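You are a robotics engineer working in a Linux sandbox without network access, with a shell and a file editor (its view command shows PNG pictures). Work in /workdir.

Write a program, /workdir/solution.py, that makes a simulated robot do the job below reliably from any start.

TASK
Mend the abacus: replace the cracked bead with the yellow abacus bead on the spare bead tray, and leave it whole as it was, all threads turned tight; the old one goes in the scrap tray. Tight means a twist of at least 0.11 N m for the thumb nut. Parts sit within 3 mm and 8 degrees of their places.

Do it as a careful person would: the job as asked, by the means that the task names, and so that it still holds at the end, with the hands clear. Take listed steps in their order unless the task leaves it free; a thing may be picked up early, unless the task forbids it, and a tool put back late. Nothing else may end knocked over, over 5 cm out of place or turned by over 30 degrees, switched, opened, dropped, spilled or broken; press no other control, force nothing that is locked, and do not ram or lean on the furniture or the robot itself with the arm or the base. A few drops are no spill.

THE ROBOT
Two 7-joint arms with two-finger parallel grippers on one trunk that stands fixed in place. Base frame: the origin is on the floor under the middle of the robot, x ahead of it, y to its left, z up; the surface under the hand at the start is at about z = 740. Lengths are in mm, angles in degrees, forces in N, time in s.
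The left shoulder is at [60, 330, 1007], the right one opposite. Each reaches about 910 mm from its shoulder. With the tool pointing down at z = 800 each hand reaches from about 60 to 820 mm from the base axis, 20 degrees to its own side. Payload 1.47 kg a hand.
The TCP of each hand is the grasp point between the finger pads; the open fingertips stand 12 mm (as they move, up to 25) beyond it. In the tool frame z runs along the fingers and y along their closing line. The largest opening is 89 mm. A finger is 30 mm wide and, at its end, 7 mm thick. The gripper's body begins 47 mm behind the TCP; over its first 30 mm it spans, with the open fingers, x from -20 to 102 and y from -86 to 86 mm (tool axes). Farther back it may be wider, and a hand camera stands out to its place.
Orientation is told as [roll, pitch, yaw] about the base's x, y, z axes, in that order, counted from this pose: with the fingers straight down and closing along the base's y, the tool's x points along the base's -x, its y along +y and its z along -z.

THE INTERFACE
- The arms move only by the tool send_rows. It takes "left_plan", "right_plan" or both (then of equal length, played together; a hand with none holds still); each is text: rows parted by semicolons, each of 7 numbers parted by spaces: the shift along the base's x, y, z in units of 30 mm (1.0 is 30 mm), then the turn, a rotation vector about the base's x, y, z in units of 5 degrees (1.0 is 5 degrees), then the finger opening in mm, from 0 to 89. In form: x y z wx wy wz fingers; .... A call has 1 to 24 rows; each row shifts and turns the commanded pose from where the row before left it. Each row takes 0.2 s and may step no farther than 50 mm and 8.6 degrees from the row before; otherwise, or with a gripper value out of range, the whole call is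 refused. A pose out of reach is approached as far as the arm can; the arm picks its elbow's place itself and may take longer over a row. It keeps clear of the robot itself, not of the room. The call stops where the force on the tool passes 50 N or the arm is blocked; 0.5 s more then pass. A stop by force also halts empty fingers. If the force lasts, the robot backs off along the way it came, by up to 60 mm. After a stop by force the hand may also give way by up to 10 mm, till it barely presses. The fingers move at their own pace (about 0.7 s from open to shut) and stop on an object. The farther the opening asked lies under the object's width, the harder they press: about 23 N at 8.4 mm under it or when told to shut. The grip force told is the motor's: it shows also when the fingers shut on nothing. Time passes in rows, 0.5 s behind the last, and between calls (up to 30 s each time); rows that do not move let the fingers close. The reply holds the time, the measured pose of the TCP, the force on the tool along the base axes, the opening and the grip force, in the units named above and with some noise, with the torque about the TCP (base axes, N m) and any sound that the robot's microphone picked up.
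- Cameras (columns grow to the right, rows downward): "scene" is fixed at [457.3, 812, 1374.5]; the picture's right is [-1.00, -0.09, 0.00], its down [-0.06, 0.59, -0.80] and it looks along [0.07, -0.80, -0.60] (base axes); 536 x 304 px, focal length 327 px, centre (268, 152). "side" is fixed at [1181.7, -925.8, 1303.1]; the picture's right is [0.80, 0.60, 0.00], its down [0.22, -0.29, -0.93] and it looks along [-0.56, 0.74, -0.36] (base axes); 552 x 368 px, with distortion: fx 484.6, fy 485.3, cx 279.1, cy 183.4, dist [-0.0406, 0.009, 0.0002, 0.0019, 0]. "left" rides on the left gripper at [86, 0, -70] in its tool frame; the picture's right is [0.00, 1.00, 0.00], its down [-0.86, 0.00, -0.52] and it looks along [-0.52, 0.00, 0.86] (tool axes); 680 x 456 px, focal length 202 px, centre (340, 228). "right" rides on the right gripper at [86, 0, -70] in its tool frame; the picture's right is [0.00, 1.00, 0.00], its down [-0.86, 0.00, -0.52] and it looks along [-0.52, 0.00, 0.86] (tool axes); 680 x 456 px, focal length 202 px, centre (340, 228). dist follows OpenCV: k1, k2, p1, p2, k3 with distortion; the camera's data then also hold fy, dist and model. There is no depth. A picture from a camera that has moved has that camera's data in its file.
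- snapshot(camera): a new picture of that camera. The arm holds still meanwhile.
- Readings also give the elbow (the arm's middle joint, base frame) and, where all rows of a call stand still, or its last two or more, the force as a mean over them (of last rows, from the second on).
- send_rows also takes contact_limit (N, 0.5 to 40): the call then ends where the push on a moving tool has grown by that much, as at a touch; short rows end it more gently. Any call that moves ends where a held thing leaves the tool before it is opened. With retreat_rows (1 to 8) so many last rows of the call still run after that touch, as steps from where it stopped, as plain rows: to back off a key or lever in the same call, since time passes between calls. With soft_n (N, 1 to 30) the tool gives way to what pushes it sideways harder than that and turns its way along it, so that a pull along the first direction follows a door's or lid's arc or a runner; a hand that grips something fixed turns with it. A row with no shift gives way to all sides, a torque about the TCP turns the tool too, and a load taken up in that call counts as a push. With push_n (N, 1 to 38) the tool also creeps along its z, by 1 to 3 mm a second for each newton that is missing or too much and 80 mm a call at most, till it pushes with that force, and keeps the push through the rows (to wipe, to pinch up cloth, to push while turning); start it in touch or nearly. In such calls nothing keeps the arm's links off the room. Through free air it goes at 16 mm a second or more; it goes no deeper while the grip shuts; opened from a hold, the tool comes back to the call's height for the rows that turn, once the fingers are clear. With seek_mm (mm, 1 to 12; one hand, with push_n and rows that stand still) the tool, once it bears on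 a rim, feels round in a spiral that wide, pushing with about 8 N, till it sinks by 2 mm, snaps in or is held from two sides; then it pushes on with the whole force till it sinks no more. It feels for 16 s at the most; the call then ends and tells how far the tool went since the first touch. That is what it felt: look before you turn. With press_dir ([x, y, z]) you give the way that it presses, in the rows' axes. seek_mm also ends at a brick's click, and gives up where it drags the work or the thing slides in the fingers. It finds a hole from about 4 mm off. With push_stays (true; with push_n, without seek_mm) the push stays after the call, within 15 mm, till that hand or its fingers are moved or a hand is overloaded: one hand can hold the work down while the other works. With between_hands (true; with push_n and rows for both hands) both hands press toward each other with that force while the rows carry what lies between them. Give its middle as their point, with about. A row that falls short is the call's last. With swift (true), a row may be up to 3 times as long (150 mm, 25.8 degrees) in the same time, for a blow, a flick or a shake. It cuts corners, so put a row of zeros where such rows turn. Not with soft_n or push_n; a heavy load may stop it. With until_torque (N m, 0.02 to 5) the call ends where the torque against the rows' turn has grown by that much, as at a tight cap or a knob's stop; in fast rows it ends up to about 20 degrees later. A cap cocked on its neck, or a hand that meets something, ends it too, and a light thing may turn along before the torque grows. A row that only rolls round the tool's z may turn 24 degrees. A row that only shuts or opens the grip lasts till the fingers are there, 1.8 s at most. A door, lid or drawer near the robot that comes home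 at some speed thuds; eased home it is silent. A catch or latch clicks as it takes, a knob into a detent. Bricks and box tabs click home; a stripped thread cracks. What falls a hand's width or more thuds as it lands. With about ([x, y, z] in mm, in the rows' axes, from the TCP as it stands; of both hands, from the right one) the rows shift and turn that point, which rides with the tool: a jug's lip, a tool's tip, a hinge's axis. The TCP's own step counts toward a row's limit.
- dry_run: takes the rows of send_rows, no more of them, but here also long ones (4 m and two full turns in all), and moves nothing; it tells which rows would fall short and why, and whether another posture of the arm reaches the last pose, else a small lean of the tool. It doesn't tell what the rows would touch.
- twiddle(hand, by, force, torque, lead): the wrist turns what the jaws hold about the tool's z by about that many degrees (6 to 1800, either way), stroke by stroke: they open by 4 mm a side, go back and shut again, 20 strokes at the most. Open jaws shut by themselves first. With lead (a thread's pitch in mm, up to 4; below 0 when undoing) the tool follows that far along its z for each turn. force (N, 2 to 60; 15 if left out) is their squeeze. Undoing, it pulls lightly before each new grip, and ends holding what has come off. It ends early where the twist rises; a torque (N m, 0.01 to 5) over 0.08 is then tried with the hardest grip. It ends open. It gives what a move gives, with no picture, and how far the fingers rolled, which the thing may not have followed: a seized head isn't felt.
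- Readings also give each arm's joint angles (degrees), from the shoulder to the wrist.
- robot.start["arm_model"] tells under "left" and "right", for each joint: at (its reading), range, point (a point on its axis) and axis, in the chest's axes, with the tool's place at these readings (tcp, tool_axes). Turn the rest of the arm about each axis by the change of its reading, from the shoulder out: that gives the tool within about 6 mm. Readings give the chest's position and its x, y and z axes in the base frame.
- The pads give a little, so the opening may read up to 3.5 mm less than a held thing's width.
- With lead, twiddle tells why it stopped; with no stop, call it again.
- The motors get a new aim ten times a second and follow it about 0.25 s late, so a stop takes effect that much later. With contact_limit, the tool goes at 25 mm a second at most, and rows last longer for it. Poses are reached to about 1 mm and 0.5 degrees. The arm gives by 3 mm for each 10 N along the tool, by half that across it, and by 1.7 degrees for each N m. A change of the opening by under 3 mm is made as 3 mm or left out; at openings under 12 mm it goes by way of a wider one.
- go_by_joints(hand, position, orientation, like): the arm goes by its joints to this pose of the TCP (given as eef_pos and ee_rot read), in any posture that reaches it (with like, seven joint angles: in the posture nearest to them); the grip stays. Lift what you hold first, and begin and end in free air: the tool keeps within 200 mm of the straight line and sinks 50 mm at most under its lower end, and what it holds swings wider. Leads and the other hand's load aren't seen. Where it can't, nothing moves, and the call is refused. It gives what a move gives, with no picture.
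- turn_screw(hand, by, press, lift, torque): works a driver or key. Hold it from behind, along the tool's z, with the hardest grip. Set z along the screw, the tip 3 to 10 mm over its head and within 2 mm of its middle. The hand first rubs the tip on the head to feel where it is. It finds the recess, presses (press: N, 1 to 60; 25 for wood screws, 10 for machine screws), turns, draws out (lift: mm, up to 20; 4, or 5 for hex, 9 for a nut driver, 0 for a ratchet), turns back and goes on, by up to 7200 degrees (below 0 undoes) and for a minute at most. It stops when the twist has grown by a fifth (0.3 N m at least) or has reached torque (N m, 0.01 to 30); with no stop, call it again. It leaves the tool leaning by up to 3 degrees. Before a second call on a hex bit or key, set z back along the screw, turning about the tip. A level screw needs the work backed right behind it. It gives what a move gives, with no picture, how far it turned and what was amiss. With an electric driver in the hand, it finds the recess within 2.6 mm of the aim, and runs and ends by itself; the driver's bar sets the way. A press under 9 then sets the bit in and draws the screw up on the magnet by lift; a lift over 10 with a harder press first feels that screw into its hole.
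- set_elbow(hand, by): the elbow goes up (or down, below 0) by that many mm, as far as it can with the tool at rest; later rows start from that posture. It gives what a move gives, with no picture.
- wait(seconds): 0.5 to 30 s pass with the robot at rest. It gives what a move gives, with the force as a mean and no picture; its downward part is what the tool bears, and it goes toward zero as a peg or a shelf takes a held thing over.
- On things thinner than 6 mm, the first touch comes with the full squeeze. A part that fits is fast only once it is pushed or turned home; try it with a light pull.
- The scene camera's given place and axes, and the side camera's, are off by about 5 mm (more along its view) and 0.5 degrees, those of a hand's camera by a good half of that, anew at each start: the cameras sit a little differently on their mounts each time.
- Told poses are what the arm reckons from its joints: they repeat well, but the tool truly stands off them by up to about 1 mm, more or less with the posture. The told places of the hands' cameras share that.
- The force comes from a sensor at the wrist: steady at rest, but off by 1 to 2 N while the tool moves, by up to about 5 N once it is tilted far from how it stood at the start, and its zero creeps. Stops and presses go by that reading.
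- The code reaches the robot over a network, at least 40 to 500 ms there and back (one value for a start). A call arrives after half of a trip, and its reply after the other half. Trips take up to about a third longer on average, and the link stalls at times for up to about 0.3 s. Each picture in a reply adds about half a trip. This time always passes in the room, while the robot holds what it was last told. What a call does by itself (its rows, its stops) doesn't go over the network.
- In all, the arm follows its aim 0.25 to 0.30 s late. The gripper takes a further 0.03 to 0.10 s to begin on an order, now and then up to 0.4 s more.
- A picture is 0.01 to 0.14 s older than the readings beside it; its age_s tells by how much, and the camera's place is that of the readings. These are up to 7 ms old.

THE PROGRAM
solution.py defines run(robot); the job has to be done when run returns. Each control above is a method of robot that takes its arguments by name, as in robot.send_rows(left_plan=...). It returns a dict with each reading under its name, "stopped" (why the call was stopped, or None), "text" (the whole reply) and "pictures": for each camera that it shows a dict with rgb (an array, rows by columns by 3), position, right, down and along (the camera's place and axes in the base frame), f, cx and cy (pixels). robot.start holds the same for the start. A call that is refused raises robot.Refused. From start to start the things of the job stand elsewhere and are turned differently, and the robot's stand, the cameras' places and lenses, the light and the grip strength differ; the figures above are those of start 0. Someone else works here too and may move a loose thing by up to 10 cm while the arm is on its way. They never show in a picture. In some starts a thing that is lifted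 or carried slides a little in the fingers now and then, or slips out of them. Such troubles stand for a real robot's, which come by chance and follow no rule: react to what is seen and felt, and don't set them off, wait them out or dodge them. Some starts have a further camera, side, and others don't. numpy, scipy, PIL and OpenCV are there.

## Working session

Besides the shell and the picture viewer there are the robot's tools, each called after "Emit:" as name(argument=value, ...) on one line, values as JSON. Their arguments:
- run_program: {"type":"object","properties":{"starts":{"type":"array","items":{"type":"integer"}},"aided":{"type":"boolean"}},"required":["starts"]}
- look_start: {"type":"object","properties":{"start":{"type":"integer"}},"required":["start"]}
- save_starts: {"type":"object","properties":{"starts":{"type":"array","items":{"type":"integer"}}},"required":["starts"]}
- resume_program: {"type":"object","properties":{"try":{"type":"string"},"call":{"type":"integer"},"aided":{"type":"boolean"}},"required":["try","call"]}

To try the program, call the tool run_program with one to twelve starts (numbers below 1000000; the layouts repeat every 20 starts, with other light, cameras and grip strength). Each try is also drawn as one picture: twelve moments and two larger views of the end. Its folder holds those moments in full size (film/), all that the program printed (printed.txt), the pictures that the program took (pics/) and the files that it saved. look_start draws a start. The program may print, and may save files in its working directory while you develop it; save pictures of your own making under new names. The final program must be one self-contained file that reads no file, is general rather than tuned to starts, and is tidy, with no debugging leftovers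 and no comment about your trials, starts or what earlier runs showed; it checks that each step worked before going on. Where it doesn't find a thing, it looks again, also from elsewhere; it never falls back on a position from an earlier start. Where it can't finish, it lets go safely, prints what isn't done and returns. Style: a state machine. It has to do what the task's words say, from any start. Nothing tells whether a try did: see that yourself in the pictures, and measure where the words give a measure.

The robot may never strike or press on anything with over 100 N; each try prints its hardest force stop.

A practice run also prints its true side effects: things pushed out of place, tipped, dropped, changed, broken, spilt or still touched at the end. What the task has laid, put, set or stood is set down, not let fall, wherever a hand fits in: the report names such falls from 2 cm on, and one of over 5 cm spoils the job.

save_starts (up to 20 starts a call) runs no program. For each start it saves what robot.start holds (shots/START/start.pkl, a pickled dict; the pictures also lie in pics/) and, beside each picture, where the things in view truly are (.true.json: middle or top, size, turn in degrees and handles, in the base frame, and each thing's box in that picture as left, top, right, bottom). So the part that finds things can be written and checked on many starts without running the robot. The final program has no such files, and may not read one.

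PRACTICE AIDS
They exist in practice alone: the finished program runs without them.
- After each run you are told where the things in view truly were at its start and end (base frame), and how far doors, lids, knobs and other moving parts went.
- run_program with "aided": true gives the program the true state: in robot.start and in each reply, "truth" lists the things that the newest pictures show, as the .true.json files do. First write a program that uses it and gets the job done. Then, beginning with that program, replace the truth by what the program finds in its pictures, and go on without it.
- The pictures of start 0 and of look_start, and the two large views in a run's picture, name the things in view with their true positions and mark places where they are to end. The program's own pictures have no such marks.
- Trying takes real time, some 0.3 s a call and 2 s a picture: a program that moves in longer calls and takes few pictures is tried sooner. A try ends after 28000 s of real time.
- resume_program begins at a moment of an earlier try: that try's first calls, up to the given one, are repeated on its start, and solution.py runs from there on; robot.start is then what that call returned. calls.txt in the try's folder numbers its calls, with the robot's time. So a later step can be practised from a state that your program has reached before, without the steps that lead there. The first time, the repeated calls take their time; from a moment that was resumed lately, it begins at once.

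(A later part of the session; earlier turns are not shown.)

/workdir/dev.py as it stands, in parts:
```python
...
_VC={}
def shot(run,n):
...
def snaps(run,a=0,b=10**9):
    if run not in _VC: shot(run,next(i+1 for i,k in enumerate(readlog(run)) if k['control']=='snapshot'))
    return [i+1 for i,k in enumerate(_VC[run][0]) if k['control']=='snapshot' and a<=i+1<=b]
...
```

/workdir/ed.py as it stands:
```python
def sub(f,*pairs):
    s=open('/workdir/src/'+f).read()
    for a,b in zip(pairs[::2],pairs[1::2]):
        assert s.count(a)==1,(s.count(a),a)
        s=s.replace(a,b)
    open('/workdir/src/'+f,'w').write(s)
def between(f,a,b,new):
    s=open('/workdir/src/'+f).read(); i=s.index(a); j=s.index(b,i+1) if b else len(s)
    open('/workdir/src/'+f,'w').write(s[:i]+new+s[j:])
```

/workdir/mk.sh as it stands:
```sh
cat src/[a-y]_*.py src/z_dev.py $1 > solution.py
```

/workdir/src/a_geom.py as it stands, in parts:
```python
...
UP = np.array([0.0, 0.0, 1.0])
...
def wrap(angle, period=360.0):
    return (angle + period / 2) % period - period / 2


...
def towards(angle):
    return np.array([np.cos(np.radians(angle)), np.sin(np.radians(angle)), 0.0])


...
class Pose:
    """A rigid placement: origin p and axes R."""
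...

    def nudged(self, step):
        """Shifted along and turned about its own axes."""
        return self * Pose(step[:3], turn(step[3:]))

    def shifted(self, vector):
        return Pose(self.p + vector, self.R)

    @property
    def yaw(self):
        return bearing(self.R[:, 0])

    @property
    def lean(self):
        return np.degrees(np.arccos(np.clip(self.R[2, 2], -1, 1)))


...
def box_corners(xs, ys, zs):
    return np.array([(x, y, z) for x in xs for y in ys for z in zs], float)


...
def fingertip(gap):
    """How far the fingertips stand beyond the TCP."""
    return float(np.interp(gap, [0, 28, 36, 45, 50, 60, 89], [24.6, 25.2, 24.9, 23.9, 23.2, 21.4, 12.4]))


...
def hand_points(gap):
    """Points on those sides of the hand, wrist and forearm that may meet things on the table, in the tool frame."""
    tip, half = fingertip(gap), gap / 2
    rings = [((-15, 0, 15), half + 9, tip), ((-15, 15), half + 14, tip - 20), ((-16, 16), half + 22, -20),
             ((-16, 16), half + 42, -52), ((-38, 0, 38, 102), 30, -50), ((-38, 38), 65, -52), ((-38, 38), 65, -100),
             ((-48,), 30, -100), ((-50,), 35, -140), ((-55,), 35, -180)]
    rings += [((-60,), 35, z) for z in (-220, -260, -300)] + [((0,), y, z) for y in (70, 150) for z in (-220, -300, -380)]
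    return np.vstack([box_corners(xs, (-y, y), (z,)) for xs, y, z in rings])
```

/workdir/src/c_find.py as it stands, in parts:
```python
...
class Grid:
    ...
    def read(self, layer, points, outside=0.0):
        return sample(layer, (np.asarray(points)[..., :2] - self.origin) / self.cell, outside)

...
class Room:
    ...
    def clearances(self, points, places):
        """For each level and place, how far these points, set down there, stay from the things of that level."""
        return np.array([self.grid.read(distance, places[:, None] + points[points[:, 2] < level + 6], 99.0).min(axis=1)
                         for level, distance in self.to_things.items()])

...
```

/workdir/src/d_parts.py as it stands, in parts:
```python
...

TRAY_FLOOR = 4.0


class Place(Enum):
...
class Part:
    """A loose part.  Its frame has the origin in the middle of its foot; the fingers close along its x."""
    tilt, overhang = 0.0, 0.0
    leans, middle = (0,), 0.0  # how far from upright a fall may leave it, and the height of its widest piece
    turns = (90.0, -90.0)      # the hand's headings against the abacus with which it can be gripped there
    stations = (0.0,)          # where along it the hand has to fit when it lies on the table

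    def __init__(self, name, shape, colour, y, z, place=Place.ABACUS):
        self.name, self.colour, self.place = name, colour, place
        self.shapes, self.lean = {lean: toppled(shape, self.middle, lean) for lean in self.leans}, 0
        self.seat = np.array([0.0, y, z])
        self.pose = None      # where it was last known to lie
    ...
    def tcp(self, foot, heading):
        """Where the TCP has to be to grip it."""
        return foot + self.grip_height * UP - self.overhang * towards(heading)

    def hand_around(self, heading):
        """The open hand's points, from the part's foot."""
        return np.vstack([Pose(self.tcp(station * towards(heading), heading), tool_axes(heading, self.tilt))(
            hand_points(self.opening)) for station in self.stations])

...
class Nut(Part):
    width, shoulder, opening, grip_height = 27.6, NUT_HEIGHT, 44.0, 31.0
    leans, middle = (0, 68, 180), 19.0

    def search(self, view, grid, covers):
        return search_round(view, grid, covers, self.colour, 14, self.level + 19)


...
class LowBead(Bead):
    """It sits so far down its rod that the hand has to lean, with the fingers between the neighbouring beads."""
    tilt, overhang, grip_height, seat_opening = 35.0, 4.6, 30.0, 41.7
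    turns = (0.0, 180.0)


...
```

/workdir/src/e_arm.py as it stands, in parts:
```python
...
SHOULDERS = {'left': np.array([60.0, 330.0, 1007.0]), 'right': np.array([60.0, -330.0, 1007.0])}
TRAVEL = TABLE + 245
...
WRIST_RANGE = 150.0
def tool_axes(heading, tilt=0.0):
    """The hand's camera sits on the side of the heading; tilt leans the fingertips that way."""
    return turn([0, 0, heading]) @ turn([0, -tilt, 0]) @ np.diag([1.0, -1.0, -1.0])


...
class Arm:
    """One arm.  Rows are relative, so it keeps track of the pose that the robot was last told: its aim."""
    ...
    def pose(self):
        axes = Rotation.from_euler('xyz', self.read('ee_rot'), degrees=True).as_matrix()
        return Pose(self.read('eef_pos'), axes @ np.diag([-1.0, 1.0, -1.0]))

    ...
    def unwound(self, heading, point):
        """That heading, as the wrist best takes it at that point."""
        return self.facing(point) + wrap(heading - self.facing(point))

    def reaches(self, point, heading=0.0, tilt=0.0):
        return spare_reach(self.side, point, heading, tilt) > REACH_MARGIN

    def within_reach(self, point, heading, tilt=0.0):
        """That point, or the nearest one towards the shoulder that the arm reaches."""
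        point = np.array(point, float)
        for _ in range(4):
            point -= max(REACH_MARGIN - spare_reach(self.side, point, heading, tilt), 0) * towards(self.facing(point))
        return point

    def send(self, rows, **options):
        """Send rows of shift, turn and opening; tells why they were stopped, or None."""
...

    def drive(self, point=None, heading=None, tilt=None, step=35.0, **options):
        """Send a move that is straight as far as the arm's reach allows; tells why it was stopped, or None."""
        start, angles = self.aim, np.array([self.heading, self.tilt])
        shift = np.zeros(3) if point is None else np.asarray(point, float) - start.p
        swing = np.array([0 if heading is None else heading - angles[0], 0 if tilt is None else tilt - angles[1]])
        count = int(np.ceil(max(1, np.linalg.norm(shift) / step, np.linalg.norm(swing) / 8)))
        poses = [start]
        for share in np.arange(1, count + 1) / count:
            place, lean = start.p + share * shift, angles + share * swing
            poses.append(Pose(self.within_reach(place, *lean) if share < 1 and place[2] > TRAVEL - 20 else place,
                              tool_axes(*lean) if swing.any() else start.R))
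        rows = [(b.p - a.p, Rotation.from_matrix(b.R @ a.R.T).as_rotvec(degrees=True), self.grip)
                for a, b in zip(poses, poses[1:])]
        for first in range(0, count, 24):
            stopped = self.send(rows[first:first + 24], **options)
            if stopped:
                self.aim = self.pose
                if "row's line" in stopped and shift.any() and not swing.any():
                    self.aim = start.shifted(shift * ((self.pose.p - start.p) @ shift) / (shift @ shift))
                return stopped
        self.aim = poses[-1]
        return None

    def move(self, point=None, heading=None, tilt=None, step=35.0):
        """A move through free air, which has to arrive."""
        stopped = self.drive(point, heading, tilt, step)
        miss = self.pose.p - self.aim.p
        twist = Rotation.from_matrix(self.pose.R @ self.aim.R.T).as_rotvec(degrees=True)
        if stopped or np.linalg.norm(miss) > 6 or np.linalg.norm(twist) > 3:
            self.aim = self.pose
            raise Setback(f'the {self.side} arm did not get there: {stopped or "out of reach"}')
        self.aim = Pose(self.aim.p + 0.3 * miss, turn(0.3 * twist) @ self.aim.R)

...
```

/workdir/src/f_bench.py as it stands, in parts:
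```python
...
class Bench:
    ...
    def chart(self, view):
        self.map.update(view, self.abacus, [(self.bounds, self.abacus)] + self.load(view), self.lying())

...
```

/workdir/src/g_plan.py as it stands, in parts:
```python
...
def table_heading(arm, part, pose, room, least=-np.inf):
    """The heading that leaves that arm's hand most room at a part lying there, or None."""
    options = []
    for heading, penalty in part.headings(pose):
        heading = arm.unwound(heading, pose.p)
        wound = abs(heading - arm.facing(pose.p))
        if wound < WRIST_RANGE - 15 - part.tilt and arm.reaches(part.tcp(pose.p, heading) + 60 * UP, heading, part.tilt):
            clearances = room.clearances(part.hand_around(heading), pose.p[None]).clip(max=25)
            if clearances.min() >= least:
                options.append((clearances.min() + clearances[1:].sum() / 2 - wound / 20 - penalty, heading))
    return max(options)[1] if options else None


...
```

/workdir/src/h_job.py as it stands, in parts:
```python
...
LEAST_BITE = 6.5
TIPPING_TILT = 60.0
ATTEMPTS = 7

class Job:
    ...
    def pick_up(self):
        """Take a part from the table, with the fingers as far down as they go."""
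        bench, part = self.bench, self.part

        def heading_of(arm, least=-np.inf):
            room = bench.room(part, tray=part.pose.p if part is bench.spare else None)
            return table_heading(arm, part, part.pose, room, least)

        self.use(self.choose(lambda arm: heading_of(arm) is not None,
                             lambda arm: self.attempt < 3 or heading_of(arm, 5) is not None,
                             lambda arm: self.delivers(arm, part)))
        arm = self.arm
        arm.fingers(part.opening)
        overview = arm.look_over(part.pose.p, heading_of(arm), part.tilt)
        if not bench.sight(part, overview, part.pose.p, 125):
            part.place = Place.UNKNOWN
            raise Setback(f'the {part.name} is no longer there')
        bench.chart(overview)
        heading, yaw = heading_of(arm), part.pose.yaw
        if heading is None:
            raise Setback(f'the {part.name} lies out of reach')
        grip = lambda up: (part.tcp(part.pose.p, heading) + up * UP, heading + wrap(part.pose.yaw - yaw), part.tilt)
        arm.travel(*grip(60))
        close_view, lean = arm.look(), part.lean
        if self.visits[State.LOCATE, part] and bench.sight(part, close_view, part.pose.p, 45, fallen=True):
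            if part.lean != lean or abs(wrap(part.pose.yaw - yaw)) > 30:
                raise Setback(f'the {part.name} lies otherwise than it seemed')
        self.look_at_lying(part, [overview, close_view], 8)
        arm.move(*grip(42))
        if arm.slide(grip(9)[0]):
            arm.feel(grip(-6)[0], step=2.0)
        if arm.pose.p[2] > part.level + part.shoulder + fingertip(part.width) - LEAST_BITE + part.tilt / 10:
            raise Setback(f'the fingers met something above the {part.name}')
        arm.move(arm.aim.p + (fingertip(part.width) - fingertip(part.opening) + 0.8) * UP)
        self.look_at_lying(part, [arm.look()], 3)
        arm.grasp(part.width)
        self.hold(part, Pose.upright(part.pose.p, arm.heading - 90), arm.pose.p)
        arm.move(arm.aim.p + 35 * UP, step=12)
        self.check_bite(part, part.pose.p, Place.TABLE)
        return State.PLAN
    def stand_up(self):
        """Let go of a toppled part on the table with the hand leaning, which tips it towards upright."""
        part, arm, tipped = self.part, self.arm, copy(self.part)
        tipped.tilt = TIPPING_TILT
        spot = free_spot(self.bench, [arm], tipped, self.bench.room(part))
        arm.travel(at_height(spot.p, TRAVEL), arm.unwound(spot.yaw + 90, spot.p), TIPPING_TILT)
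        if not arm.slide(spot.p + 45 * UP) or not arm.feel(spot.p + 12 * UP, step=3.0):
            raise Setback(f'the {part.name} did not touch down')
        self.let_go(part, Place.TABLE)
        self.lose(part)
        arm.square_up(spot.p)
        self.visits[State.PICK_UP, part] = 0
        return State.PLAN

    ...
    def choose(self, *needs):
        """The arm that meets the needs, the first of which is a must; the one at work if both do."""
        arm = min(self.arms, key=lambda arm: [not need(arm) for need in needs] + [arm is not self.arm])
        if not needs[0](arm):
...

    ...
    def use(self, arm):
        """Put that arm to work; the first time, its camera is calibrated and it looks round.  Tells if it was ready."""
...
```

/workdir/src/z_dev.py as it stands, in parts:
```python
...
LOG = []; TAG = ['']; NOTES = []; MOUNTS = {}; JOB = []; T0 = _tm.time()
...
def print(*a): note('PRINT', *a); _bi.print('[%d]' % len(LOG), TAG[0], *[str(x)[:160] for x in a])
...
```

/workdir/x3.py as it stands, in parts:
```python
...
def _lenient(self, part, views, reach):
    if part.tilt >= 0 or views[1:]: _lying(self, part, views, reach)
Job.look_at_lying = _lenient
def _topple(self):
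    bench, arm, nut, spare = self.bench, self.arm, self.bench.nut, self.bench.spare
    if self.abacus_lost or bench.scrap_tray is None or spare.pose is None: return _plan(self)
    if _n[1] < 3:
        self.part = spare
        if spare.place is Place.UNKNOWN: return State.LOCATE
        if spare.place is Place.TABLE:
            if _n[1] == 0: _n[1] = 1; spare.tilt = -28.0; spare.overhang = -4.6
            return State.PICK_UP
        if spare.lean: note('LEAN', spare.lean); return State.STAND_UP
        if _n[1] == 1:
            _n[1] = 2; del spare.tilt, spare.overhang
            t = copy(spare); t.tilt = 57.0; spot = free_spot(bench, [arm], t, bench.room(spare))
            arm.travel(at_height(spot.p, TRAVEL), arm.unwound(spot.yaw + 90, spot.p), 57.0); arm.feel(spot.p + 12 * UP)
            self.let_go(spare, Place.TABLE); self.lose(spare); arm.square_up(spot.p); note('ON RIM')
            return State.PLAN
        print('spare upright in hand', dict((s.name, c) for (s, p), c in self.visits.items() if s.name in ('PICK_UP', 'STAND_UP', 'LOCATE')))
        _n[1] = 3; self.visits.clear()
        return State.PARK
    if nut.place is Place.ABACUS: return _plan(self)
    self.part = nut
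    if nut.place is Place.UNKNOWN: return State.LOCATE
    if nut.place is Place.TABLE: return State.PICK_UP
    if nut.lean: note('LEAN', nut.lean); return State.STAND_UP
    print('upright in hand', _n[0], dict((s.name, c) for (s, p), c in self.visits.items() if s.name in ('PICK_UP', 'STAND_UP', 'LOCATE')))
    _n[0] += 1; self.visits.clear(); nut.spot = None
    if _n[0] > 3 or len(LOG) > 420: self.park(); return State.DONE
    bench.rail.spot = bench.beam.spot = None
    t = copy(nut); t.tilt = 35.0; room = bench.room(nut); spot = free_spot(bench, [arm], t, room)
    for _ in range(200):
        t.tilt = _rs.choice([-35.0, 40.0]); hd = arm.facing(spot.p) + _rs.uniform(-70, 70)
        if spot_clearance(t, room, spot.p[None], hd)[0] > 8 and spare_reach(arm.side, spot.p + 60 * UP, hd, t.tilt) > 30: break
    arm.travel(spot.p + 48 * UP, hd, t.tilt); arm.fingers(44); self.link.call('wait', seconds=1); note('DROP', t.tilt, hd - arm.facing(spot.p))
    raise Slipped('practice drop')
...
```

```bash
cd /workdir; cat t25.py; cat > /tmp/e.py <<'EOF'
from ed import *
sub('a_geom.py',
"""    rings += [((-60,), 35, z) for z in (-220, -260, -300)] + [((0,), y, z) for y in (70, 150) for z in (-220, -300, -380)]
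""", """    rings += [((-75, -40), y, z) for y in (20, 55) for z in (-220, -260)]
    rings += [((0,), y, z) for y in (35, 90, 150) for z in (-220, -300, -380)]
""")
sub('d_parts.py',
"""TRAY_FLOOR = 4.0
""", """TRAY_FLOOR = 4.0
TOPPLED_TILT = -12.0
""",
"""    tilt, overhang = 0.0, 0.0
""", """    upright_tilt = 0.0
""",
"""    @property
    def on_side(self):""", """    @property
    def tilt(self):
        \"\"\"How the hand leans to grip it.\"\"\"
        return TOPPLED_TILT if self.lean else self.upright_tilt

    @property
    def on_side(self):""",
"""        return foot + self.grip_height * UP - self.overhang * towards(heading)
""", """        return foot + (30 * UP - np.copysign(4.6, self.tilt) * towards(heading) if self.tilt else self.grip_height * UP)
""",
"leans, middle = (0, 68, 180), 19.0", "leans, middle = (0, 68, 90, 180), 19.0",
"""    tilt, overhang, grip_height, seat_opening = 35.0, 4.6, 30.0, 41.7
""", """    upright_tilt, seat_opening = 35.0, 41.7
""")
sub('g_plan.py',
"""        if wound < WRIST_RANGE - 15 - part.tilt and arm.reaches(part.tcp(pose.p, heading) + 60 * UP, heading, part.tilt):
""", """        above = part.tcp(pose.p, heading) + 60 * UP
        if wound < WRIST_RANGE - 15 - max(part.tilt, 0) and arm.reaches(above, heading, part.tilt):
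""")
sub('h_job.py',
"LEAST_BITE + part.tilt / 10:", "LEAST_BITE + abs(part.tilt) / 10:",
"        tipped.tilt = TIPPING_TILT\n", "        tipped.lean, tipped.upright_tilt = 0, TIPPING_TILT\n",
"if part.lean != lean or abs(wrap(part.pose.yaw - yaw)) > 30:", "if max(abs(part.lean - lean), abs(wrap(part.pose.yaw - yaw))) > 30:")
between('e_arm.py', "    def drive(self", "    def move(self", '''    def line(self, shift, swing, count):
        """Poses from the aim along a shift and a swing of heading and tilt; high up, they bend to stay within reach."""
        poses, angles = [self.aim], np.array([self.heading, self.tilt])
        for share in np.arange(1, count + 1) / count:
            place, lean = self.aim.p + share * shift, angles + share * swing
            poses.append(Pose(self.within_reach(place, *lean) if share < 1 and place[2] > TRAVEL - 20 else place,
                              tool_axes(*lean) if swing.any() else self.aim.R))
        return poses

    def drive(self, point=None, heading=None, tilt=None, step=35.0, **options):
        """Send a move that is straight as far as the arm's reach allows; tells why it was stopped, or None."""
        start = self.aim
        shift = np.zeros(3) if point is None else np.asarray(point, float) - start.p
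        swing = np.array([0 if heading is None else heading - self.heading, 0 if tilt is None else tilt - self.tilt])
        count = int(np.ceil(max(1, np.linalg.norm(shift) / step, np.linalg.norm(swing) / 8)))
        for count in (count, 2 * count, 4 * count):
            poses = self.line(shift, swing, count)
            rows = [(b.p - a.p, Rotation.from_matrix(b.R @ a.R.T).as_rotvec(degrees=True), self.grip)
                    for a, b in zip(poses, poses[1:])]
            if all(np.linalg.norm(row[0]) < 49 and np.linalg.norm(row[1]) < 8.5 for row in rows):
                break
        for first in range(0, count, 24):
            stopped = self.send(rows[first:first + 24], **options)
            if stopped:
                self.aim = self.pose
                if "row's line" in stopped and shift.any() and not swing.any():
                    self.aim = start.shifted(shift * ((self.pose.p - start.p) @ shift) / (shift @ shift))
                return stopped
        self.aim = poses[-1]
        return None

''')
EOF
python3 /tmp/e.py
```

```text
from dev import *
class FA:
    side='left'; facing=Arm.facing; unwound=Arm.unwound; reaches=Arm.reaches
b,vs=surveyed('022_start11'); 
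b0=Bench()
for n in snaps('022_start11',8,22):
    v,bb=shot('022_start11',n); 
    if bb.abacus is not None: v.mount=shot('022_start11',430)[0].mount; bb.map=b0.map; bb.chart(v)
v,b=shot('022_start11',430); b.map=b0.map; b.chart(v); p=b.reds[0]; room=b.room(p)
print(p.pose.p,b.rail.pose.yaw)
for h in np.arange(-180,180,15): print(h,room.clearances(p.hand_around(h),p.pose.p[None]).clip(max=25).ravel())
print(table_heading(FA(),p,p.pose,room))
```

```bash
cd /workdir; cat > t29.py <<'EOF'
from dev import *
import dev
class FA:
    facing=Arm.facing; unwound=Arm.unwound; reaches=Arm.reaches
    def __init__(s,side): s.side=side
new=dev.hand_points
def old(gap):
    tip, half = fingertip(gap), gap / 2
    rings = [((-15, 0, 15), half + 9, tip), ((-15, 15), half + 14, tip - 20), ((-16, 16), half + 22, -20),
             ((-16, 16), half + 42, -52), ((-38, 0, 38, 102), 30, -50), ((-38, 38), 65, -52), ((-38, 38), 65, -100),
             ((-48,), 30, -100), ((-50,), 35, -140), ((-55,), 35, -180),((-60,),35,-220)]
    return np.vstack([box_corners(xs, (-y, y), (z,)) for xs, y, z in rings])
runs=['012_start%d'%s for s in(40,41,42,43,44,46,47,50,53,54,55,58)]+['015_start%d'%s for s in (65,69,71,76,77,79)]+['017_start68','017_start72']
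for run in runs:
    try:
        ns=snaps(run,0,24); vb=[shot(run,n) for n in ns]; b=vb[-1][1]; m=vb[-1][0].mount
        for v,_ in vb:
            if v.tool is not None: v.mount=m; b.chart(v)
    except Exception as e: print(run,e); continue
    out=[]
    for hp in (old,new):
        dev.hand_points=hp; o=[]
        for side in SHOULDERS:
            room=b.room(b.cracked,b.scrap_tray); h=table_heading(FA(side),b.cracked,Pose(b.scrap_tray),room,3)
            o.append('-' if h is None else '%.0f(%s)'%(h,' '.join('%.0f'%c for c in room.clearances(b.cracked.hand_around(h),b.scrap_tray[None]).clip(max=99).ravel())))
        room=b.room(b.spare,b.spare.pose.p); h=table_heading(FA('left'),b.spare,b.spare.pose,room)
        o.append('sp -' if h is None else 'sp %.0f(%s)'%(h,' '.join('%.0f'%c for c in room.clearances(b.spare.hand_around(h),b.spare.pose.p[None]).clip(max=99).ravel())))
        out.append(' '.join(o))
    print(run,' | '.join(out)); dev._VC.clear()
EOF
time python3 t29.py
```

```text
012_start40 -45(58 42 32) 0(54 78 69) sp 0(85 87 99) | -45(58 42 31) 0(54 78 69) sp 0(85 87 99)
012_start41 -45(48 18 25) 105(22 22 86) sp 0(95 63 99) | -45(48 18 25) 105(22 22 86) sp 0(95 63 99)
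012_start42 - 0(90 73 72) sp 0(71 25 99) | - 0(90 73 72) sp 0(71 25 99)
012_start43 -45(52 52 99) 15(35 31 99) sp 0(87 54 99) | -45(52 52 99) 15(35 31 99) sp 0(87 54 99)
012_start44 -60(58 99 99) 15(54 99 99) sp -0(43 41 39) | -60(58 99 99) 15(54 99 99) sp -0(43 41 39)
012_start46 -45(60 99 78) 15(56 99 99) sp 15(79 61 50) | -45(60 99 56) 15(56 99 99) sp 15(79 61 50)
012_start47 -30(39 39 51) -0(42 34 99) sp 0(81 51 99) | -30(39 39 32) -0(42 34 99) sp 0(81 51 99)
012_start50 -30(55 46 38) 15(53 88 72) sp 60(27 27 96) | -30(55 46 30) 15(53 88 72) sp 60(27 27 62)
012_start53 - 60(5 5 40) sp -0(68 64 99) | - 60(5 5 40) sp -0(68 64 99)
012_start54 -15(32 16 32) 75(27 27 49) sp - | -15(32 16 32) 75(27 27 49) sp -
012_start55 - -0(99 94 89) sp -15(57 48 40) | - -0(99 94 89) sp -15(57 48 40)
012_start58 -30(17 4 27) 75(27 27 56) sp - | -30(17 4 27) 75(27 27 56) sp -
015_start65 -15(42 37 37) 15(46 34 55) sp -0(78 52 99) | -15(42 37 37) 15(46 34 55) sp -0(78 52 99)
015_start69 -45(50 50 99) 30(30 30 99) sp 15(82 62 72) | -45(50 50 99) 30(30 30 99) sp 15(82 62 72)
015_start71 -60(58 99 99) 15(54 99 99) sp -30(73 27 99) | -60(58 99 99) 15(54 99 99) sp -30(73 27 99)
015_start76 -30(67 90 66) 0(79 99 99) sp 15(71 26 99) | -30(67 90 47) 0(79 99 99) sp 15(71 26 99)
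015_start77 -15(41 31 31) -0(35 35 38) sp -45(65 28 99) | -15(41 31 31) -0(35 35 38) sp -45(65 28 99)
015_start79 -30(89 71 43) 0(99 88 88) sp 0(99 77 99) | -15(95 76 68) 0(99 88 88) sp 0(99 77 99)
017_start68 -45(35 30 34) -45(35 30 34) sp 0(86 43 99) | -45(35 30 29) -45(35 30 29) sp 0(86 43 99)
017_start72 - -0(57 77 77) sp 0(76 49 99) | - -0(57 77 77) sp 0(76 49 99)
real	0m21.427s
user	0m33.627s
sys	0m0.364s
```

```bash
cd /workdir; python3 - <<'EOF'
s=open('x3.py').read()
s=s.replace("spare.tilt = -28.0; spare.overhang = -4.6","spare.upright_tilt = -28.0").replace("del spare.tilt, spare.overhang","del spare.upright_tilt")
s=s.replace("t.tilt = 57.0","t.upright_tilt = 57.0").replace("t.tilt = 35.0","t.upright_tilt = 35.0").replace("t.tilt = _rs","t.upright_tilt = _rs")
s=s.replace("if part.tilt >= 0 or views[1:]","if part.tilt > -20 or views[1:]")
s=s.replace("> 30: break\n","> 60: break\n    else: t.upright_tilt = 35.0; hd = arm.unwound(spot.yaw + 90, spot.p)\n")
s=s.replace("_n[0] > 3 or len(LOG) > 420","_n[0] > 4 or len(LOG) > 450")
open('x3.py','w').write(s)
EOF
sh mk.sh x3.py; python3 -c "import solution"
```

```text
(no output)
```

Emit:
run_program(starts=[10,13,12,1])

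```text
start 10: the program ran to its end; ended at 858 s after 496 calls; force stops 0; side effects: none; picture: runs/026_start10/film.png
truly, at the start (base frame, mm): abacus base middle [492.0, -8.0, 830.0], turned -101.0 degrees; blue abacus bead middle [501.0, 41.0, 773.0], turned -101.0 degrees; blue abacus bead middle [501.0, 41.0, 791.0], turned -101.0 degrees; blue abacus bead middle [501.0, 41.0, 809.0], turned -101.0 degrees; blue abacus bead middle [501.0, 41.0, 827.0], turned -101.0 degrees; yellow abacus bead middle [492.0, -8.0, 773.0], turned -101.0 degrees; yellow abacus bead middle [492.0, -8.0, 791.0], turned -101.0 degrees; yellow abacus bead middle [492.0, -8.0, 809.0], turned -101.0 degrees; yellow abacus bead middle [487.0, 381.0, 753.0], turned -104.0 degrees; green abacus bead middle [482.0, -57.0, 773.0], turned -101.0 degrees; green abacus bead middle [482.0, -57.0, 791.0], turned -101.0 degrees; green abacus bead middle [482.0, -57.0, 809.0], turned -101.0 degrees; green abacus bead middle [482.0, -57.0, 827.0], turned -101.0 degrees; abacus beam middle [492.0, -8.0, 860.0], turned -101.0 degrees; red abacus bead middle [501.0, 41.0, 875.0], turned -101.0 degrees; red abacus bead middle [492.0, -8.0, 875.0], turned -101.0 degrees
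truly, at the end (base frame, mm): 
[56] pick_up:spare bead pick_up: the spare bead lies otherwise than it seemed
[61] pick_up:spare bead pick_up: the spare bead is no longer there
[69] pick_up:spare bead pick_up: the spare bead lies otherwise than it seemed
[108] pick_up:spare bead pick_up: the spare bead has moved
[124] pick_up:spare bead spare upright in hand {'PICK_UP': 2, 'LOCATE': 3, 'STAND_UP': 1}
[188] unscrew:thumb nut upright in hand 0 {}
[193] unscrew:thumb nut plan: practice drop
[239] pick_up:thumb nut upright in hand 1 {'LOCATE': 2, 'PICK_UP': 1, 'STAND_UP': 1}
[244] pick_up:thumb nut plan: practice drop
[282] pick_up:thumb nut pick_up: the thumb nut lies otherwise than it seemed
[350] pick_up:thumb nut upright in hand 2 {'LOCATE': 4, 'PICK_UP': 1, 'STAND_UP': 3}
[355] pick_up:thumb nut plan: practice drop
[401] pick_up:thumb nut upright in hand 3 {'LOCATE': 2, 'PICK_UP': 1, 'STAND_UP': 1}
[406] pick_up:thumb nut plan: practice drop
[418] pick_up:thumb nut pick_up: the thumb nut lies otherwise than it seemed
[486] pick_up:thumb nut upright in hand 4 {'LOCATE': 3, 'PICK_UP': 1, 'STAND_UP': 2}
calls 496 clock 858.4 wall 1654

start 13: the program ran to its end; ended at 91 s after 52 calls; force stops 0; side effects: none; picture: runs/026_start13/film.png
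truly, at the start (base frame, mm): abacus base middle [627.0, -65.0, 830.0], turned -62.0 degrees; blue abacus bead middle [603.0, -21.0, 773.0], turned -62.0 degrees; blue abacus bead middle [603.0, -21.0, 791.0], turned -62.0 degrees; blue abacus bead middle [603.0, -21.0, 809.0], turned -62.0 degrees; blue abacus bead middle [603.0, -21.0, 827.0], turned -62.0 degrees; yellow abacus bead middle [627.0, -65.0, 773.0], turned -62.0 degrees; yellow abacus bead middle [627.0, -65.0, 791.0], turned -62.0 degrees; yellow abacus bead middle [627.0, -65.0, 809.0], turned -62.0 degrees; yellow abacus bead middle [700.0, 299.0, 753.0], turned -97.0 degrees; green abacus bead middle [650.0, -109.0, 773.0], turned -62.0 degrees; green abacus bead middle [650.0, -109.0, 791.0], turned -62.0 degrees; green abacus bead middle [650.0, -109.0, 809.0], turned -62.0 degrees; green abacus bead middle [650.0, -109.0, 827.0], turned -62.0 degrees; abacus beam middle [627.0, -65.0, 860.0], turned -62.0 degrees; red abacus bead middle [603.0, -21.0, 875.0], turned -62.0 degrees; red abacus bead middle [627.0, -65.0, 875.0], turned -62.0 degrees
truly, at the end (base frame, mm): abacus base middle [627.0, -65.0, 830.0], turned -62.0 degrees; blue abacus bead middle [603.0, -21.0, 773.0], turned -62.0 degrees; blue abacus bead middle [603.0, -21.0, 791.0], turned -62.0 degrees; blue abacus bead middle [603.0, -21.0, 809.0], turned -62.0 degrees; blue abacus bead middle [603.0, -21.0, 827.0], turned -62.0 degrees; yellow abacus bead middle [627.0, -65.0, 773.0], turned -62.0 degrees; yellow abacus bead middle [627.0, -65.0, 791.0], turned -62.0 degrees; yellow abacus bead middle [627.0, -65.0, 809.0], turned -62.0 degrees; yellow abacus bead middle [766.0, -22.0, 757.0], turned -150.0 degrees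; green abacus bead middle [650.0, -109.0, 773.0], turned -62.0 degrees; green abacus bead middle [650.0, -109.0, 791.0], turned -62.0 degrees; green abacus bead middle [650.0, -109.0, 809.0], turned -62.0 degrees; green abacus bead middle [650.0, -109.0, 827.0], turned -62.0 degrees; abacus beam middle [627.0, -65.0, 860.0], turned -62.0 degrees; red abacus bead middle [603.0, -21.0, 875.0], turned -62.0 degrees; red abacus bead middle [627.0, -65.0, 875.0], turned -62.0 degrees
[52] pick_up:spare bead pick_up: neither arm reaches there
[52] pick_up:spare bead pick_up: neither arm reaches there
[52] pick_up:spare bead pick_up: neither arm reaches there
[52] pick_up:spare bead pick_up: neither arm reaches there
[52] pick_up:spare bead pick_up: neither arm reaches there
[52] pick_up:spare bead pick_up: neither arm reaches there
[52] recover: Not done: the cracked bead is not in its place; the spare bead is not in its place
calls 52 clock 91.2 wall 114

start 12: the program ran to its end; ended at 829 s after 458 calls; force stops 0; side effects: none; picture: runs/026_start12/film.png
truly, at the start (base frame, mm): abacus base middle [593.0, -35.0, 830.0], turned -110.0 degrees; blue abacus bead middle [610.0, 12.0, 773.0], turned -110.0 degrees; blue abacus bead middle [610.0, 12.0, 791.0], turned -110.0 degrees; blue abacus bead middle [610.0, 12.0, 809.0], turned -110.0 degrees; blue abacus bead middle [610.0, 12.0, 827.0], turned -110.0 degrees; yellow abacus bead middle [593.0, -35.0, 773.0], turned -110.0 degrees; yellow abacus bead middle [593.0, -35.0, 791.0], turned -110.0 degrees; yellow abacus bead middle [593.0, -35.0, 809.0], turned -110.0 degrees; yellow abacus bead middle [575.0, 329.0, 753.0], turned -85.0 degrees; green abacus bead middle [576.0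, -82.0, 773.0], turned -110.0 degrees; green abacus bead middle [576.0, -82.0, 791.0], turned -110.0 degrees; green abacus bead middle [576.0, -82.0, 809.0], turned -110.0 degrees; green abacus bead middle [576.0, -82.0, 827.0], turned -110.0 degrees; abacus beam middle [593.0, -35.0, 860.0], turned -110.0 degrees; red abacus bead middle [610.0, 12.0, 875.0], turned -110.0 degrees; red abacus bead middle [593.0, -35.0, 875.0], turned -110.0 degrees
truly, at the end (base frame, mm): abacus base middle [593.0, -35.0, 830.0], turned -110.0 degrees; blue abacus bead middle [610.0, 12.0, 773.0], turned -110.0 degrees; blue abacus bead middle [610.0, 12.0, 791.0], turned -110.0 degrees; blue abacus bead middle [610.0, 12.0, 809.0], turned -110.0 degrees; blue abacus bead middle [610.0, 12.0, 827.0], turned -110.0 degrees; yellow abacus bead middle [593.0, -35.0, 773.0], turned -110.0 degrees; yellow abacus bead middle [593.0, -35.0, 791.0], turned -110.0 degrees; yellow abacus bead middle [593.0, -35.0, 809.0], turned -110.0 degrees; yellow abacus bead middle [622.0, 175.0, 749.0], turned 128.0 degrees; green abacus bead middle [575.0, -82.0, 773.0], turned -110.0 degrees; green abacus bead middle [575.0, -82.0, 791.0], turned -110.0 degrees; green abacus bead middle [575.0, -82.0, 809.0], turned -110.0 degrees; green abacus bead middle [575.0, -82.0, 827.0], turned -110.0 degrees; abacus beam middle [592.0, -35.0, 860.0], turned -110.0 degrees; red abacus bead middle [610.0, 12.0, 875.0], turned -110.0 degrees; red abacus bead middle [592.0, -35.0, 875.0], turned -110.0 degrees
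[127] pick_up:spare bead spare upright in hand {'PICK_UP': 1, 'LOCATE': 2, 'STAND_UP': 1}
[188] unscrew:thumb nut upright in hand 0 {}
[194] unscrew:thumb nut plan: practice drop
[248] pick_up:thumb nut upright in hand 1 {'LOCATE': 2, 'PICK_UP': 1, 'STAND_UP': 1}
[253] pick_up:thumb nut plan: practice drop
[296] pick_up:thumb nut pick_up: the thumb nut has moved
[312] pick_up:thumb nut upright in hand 2 {'LOCATE': 2, 'PICK_UP': 2, 'STAND_UP': 1}
[317] pick_up:thumb nut plan: practice drop
[329] pick_up:thumb nut pick_up: the thumb nut lies otherwise than it seemed
[397] pick_up:thumb nut upright in hand 3 {'LOCATE': 3, 'PICK_UP': 1, 'STAND_UP': 2}
[402] pick_up:thumb nut plan: practice drop
[448] pick_up:thumb nut upright in hand 4 {'LOCATE': 2, 'PICK_UP': 1, 'STAND_UP': 1}
calls 458 clock 828.7 wall 1576

start 1: the program ran to its end; ended at 248 s after 136 calls; force stops 0; side effects: none; picture: runs/026_start1/film.png
truly, at the start (base frame, mm): abacus base middle [586.0, 15.0, 830.0], turned -63.0 degrees; blue abacus bead middle [563.0, 59.0, 773.0], turned -63.0 degrees; blue abacus bead middle [563.0, 59.0, 791.0], turned -63.0 degrees; blue abacus bead middle [563.0, 59.0, 809.0], turned -63.0 degrees; blue abacus bead middle [563.0, 59.0, 827.0], turned -63.0 degrees; yellow abacus bead middle [586.0, 15.0, 773.0], turned -63.0 degrees; yellow abacus bead middle [586.0, 15.0, 791.0], turned -63.0 degrees; yellow abacus bead middle [586.0, 15.0, 809.0], turned -63.0 degrees; yellow abacus bead middle [644.0, 393.0, 753.0], turned -80.0 degrees; green abacus bead middle [609.0, -30.0, 773.0], turned -63.0 degrees; green abacus bead middle [609.0, -30.0, 791.0], turned -63.0 degrees; green abacus bead middle [609.0, -30.0, 809.0], turned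 -63.0 degrees; green abacus bead middle [609.0, -30.0, 827.0], turned -63.0 degrees; abacus beam middle [586.0, 15.0, 860.0], turned -63.0 degrees; red abacus bead middle [563.0, 59.0, 875.0], turned -63.0 degrees; red abacus bead middle [586.0, 15.0, 875.0], turned -63.0 degrees
truly, at the end (base frame, mm): abacus base middle [585.0, 14.0, 830.0], turned -63.0 degrees; blue abacus bead middle [562.0, 59.0, 773.0], turned -63.0 degrees; blue abacus bead middle [562.0, 59.0, 791.0], turned -63.0 degrees; blue abacus bead middle [562.0, 59.0, 809.0], turned -63.0 degrees; blue abacus bead middle [562.0, 59.0, 827.0], turned -63.0 degrees; yellow abacus bead middle [585.0, 14.0, 773.0], turned -63.0 degrees; yellow abacus bead middle [585.0, 14.0, 791.0], turned -63.0 degrees; yellow abacus bead middle [585.0, 14.0, 809.0], turned -63.0 degrees; yellow abacus bead middle [719.0, 66.0, 749.0], turned -107.0 degrees; green abacus bead middle [607.0, -30.0, 773.0], turned -63.0 degrees; green abacus bead middle [607.0, -30.0, 791.0], turned -63.0 degrees; green abacus bead middle [607.0, -30.0, 809.0], turned -63.0 degrees; green abacus bead middle [607.0, -30.0, 827.0], turned -63.0 degrees; abacus beam middle [585.0, 14.0, 860.0], turned -63.0 degrees; red abacus bead middle [562.0, 59.0, 875.0], turned -63.0 degrees; red abacus bead middle [585.0, 14.0, 875.0], turned -63.0 degrees
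[44] pick_up:spare bead plan: the part slipped out of the fingers
[65] pick_up:spare bead spare upright in hand {'PICK_UP': 2, 'LOCATE': 1}
[125] unscrew:thumb nut upright in hand 0 {}
[130] unscrew:thumb nut plan: practice drop
[136] pick_up:thumb nut pick_up: neither arm reaches there
[136] pick_up:thumb nut pick_up: neither arm reaches there
[136] pick_up:thumb nut pick_up: neither arm reaches there
[136] pick_up:thumb nut pick_up: neither arm reaches there
[136] pick_up:thumb nut pick_up: neither arm reaches there
[136] pick_up:thumb nut pick_up: neither arm reaches there
[136] pick_up:thumb nut pick_up: neither arm reaches there
[136] recover: Not done: the thumb nut is not in its place; the cracked bead is not in its place; the spare bead is not in its place; the nut is not tight
calls 136 clock 248.0 wall 842
```

```bash
cd /workdir; cat > /tmp/e.py <<'EOF'
from ed import *
sub('d_parts.py',
"TOPPLED_TILT = -12.0\n", "",
"    upright_tilt = 0.0\n", "    upright_tilt, toppled_tilt = 0.0, 0.0\n",
"return TOPPLED_TILT if self.lean", "return self.toppled_tilt if self.lean")
sub('h_job.py',
"""        self.use(self.choose(lambda arm: heading_of(arm) is not None,
""", """        for part.toppled_tilt in TOPPLED_TILTS if part.lean else ():
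            if any(heading_of(arm) is not None for arm in self.arms):
                break
        self.use(self.choose(lambda arm: heading_of(arm) is not None,
""",
"TIPPING_TILT = 60.0\n", "TOPPLED_TILTS, TIPPING_TILT = (-12.0, 0.0, 25.0), 60.0\n",
"        tipped.lean, tipped.upright_tilt = 0, TIPPING_TILT\n", "        tipped.toppled_tilt = TIPPING_TILT\n")
EOF
python3 /tmp/e.py; cp -r src /tmp/src_v6; sh mk.sh x0.py; python3 -c "import solution"; cat x0.py | wc -c
```

```text
1
```

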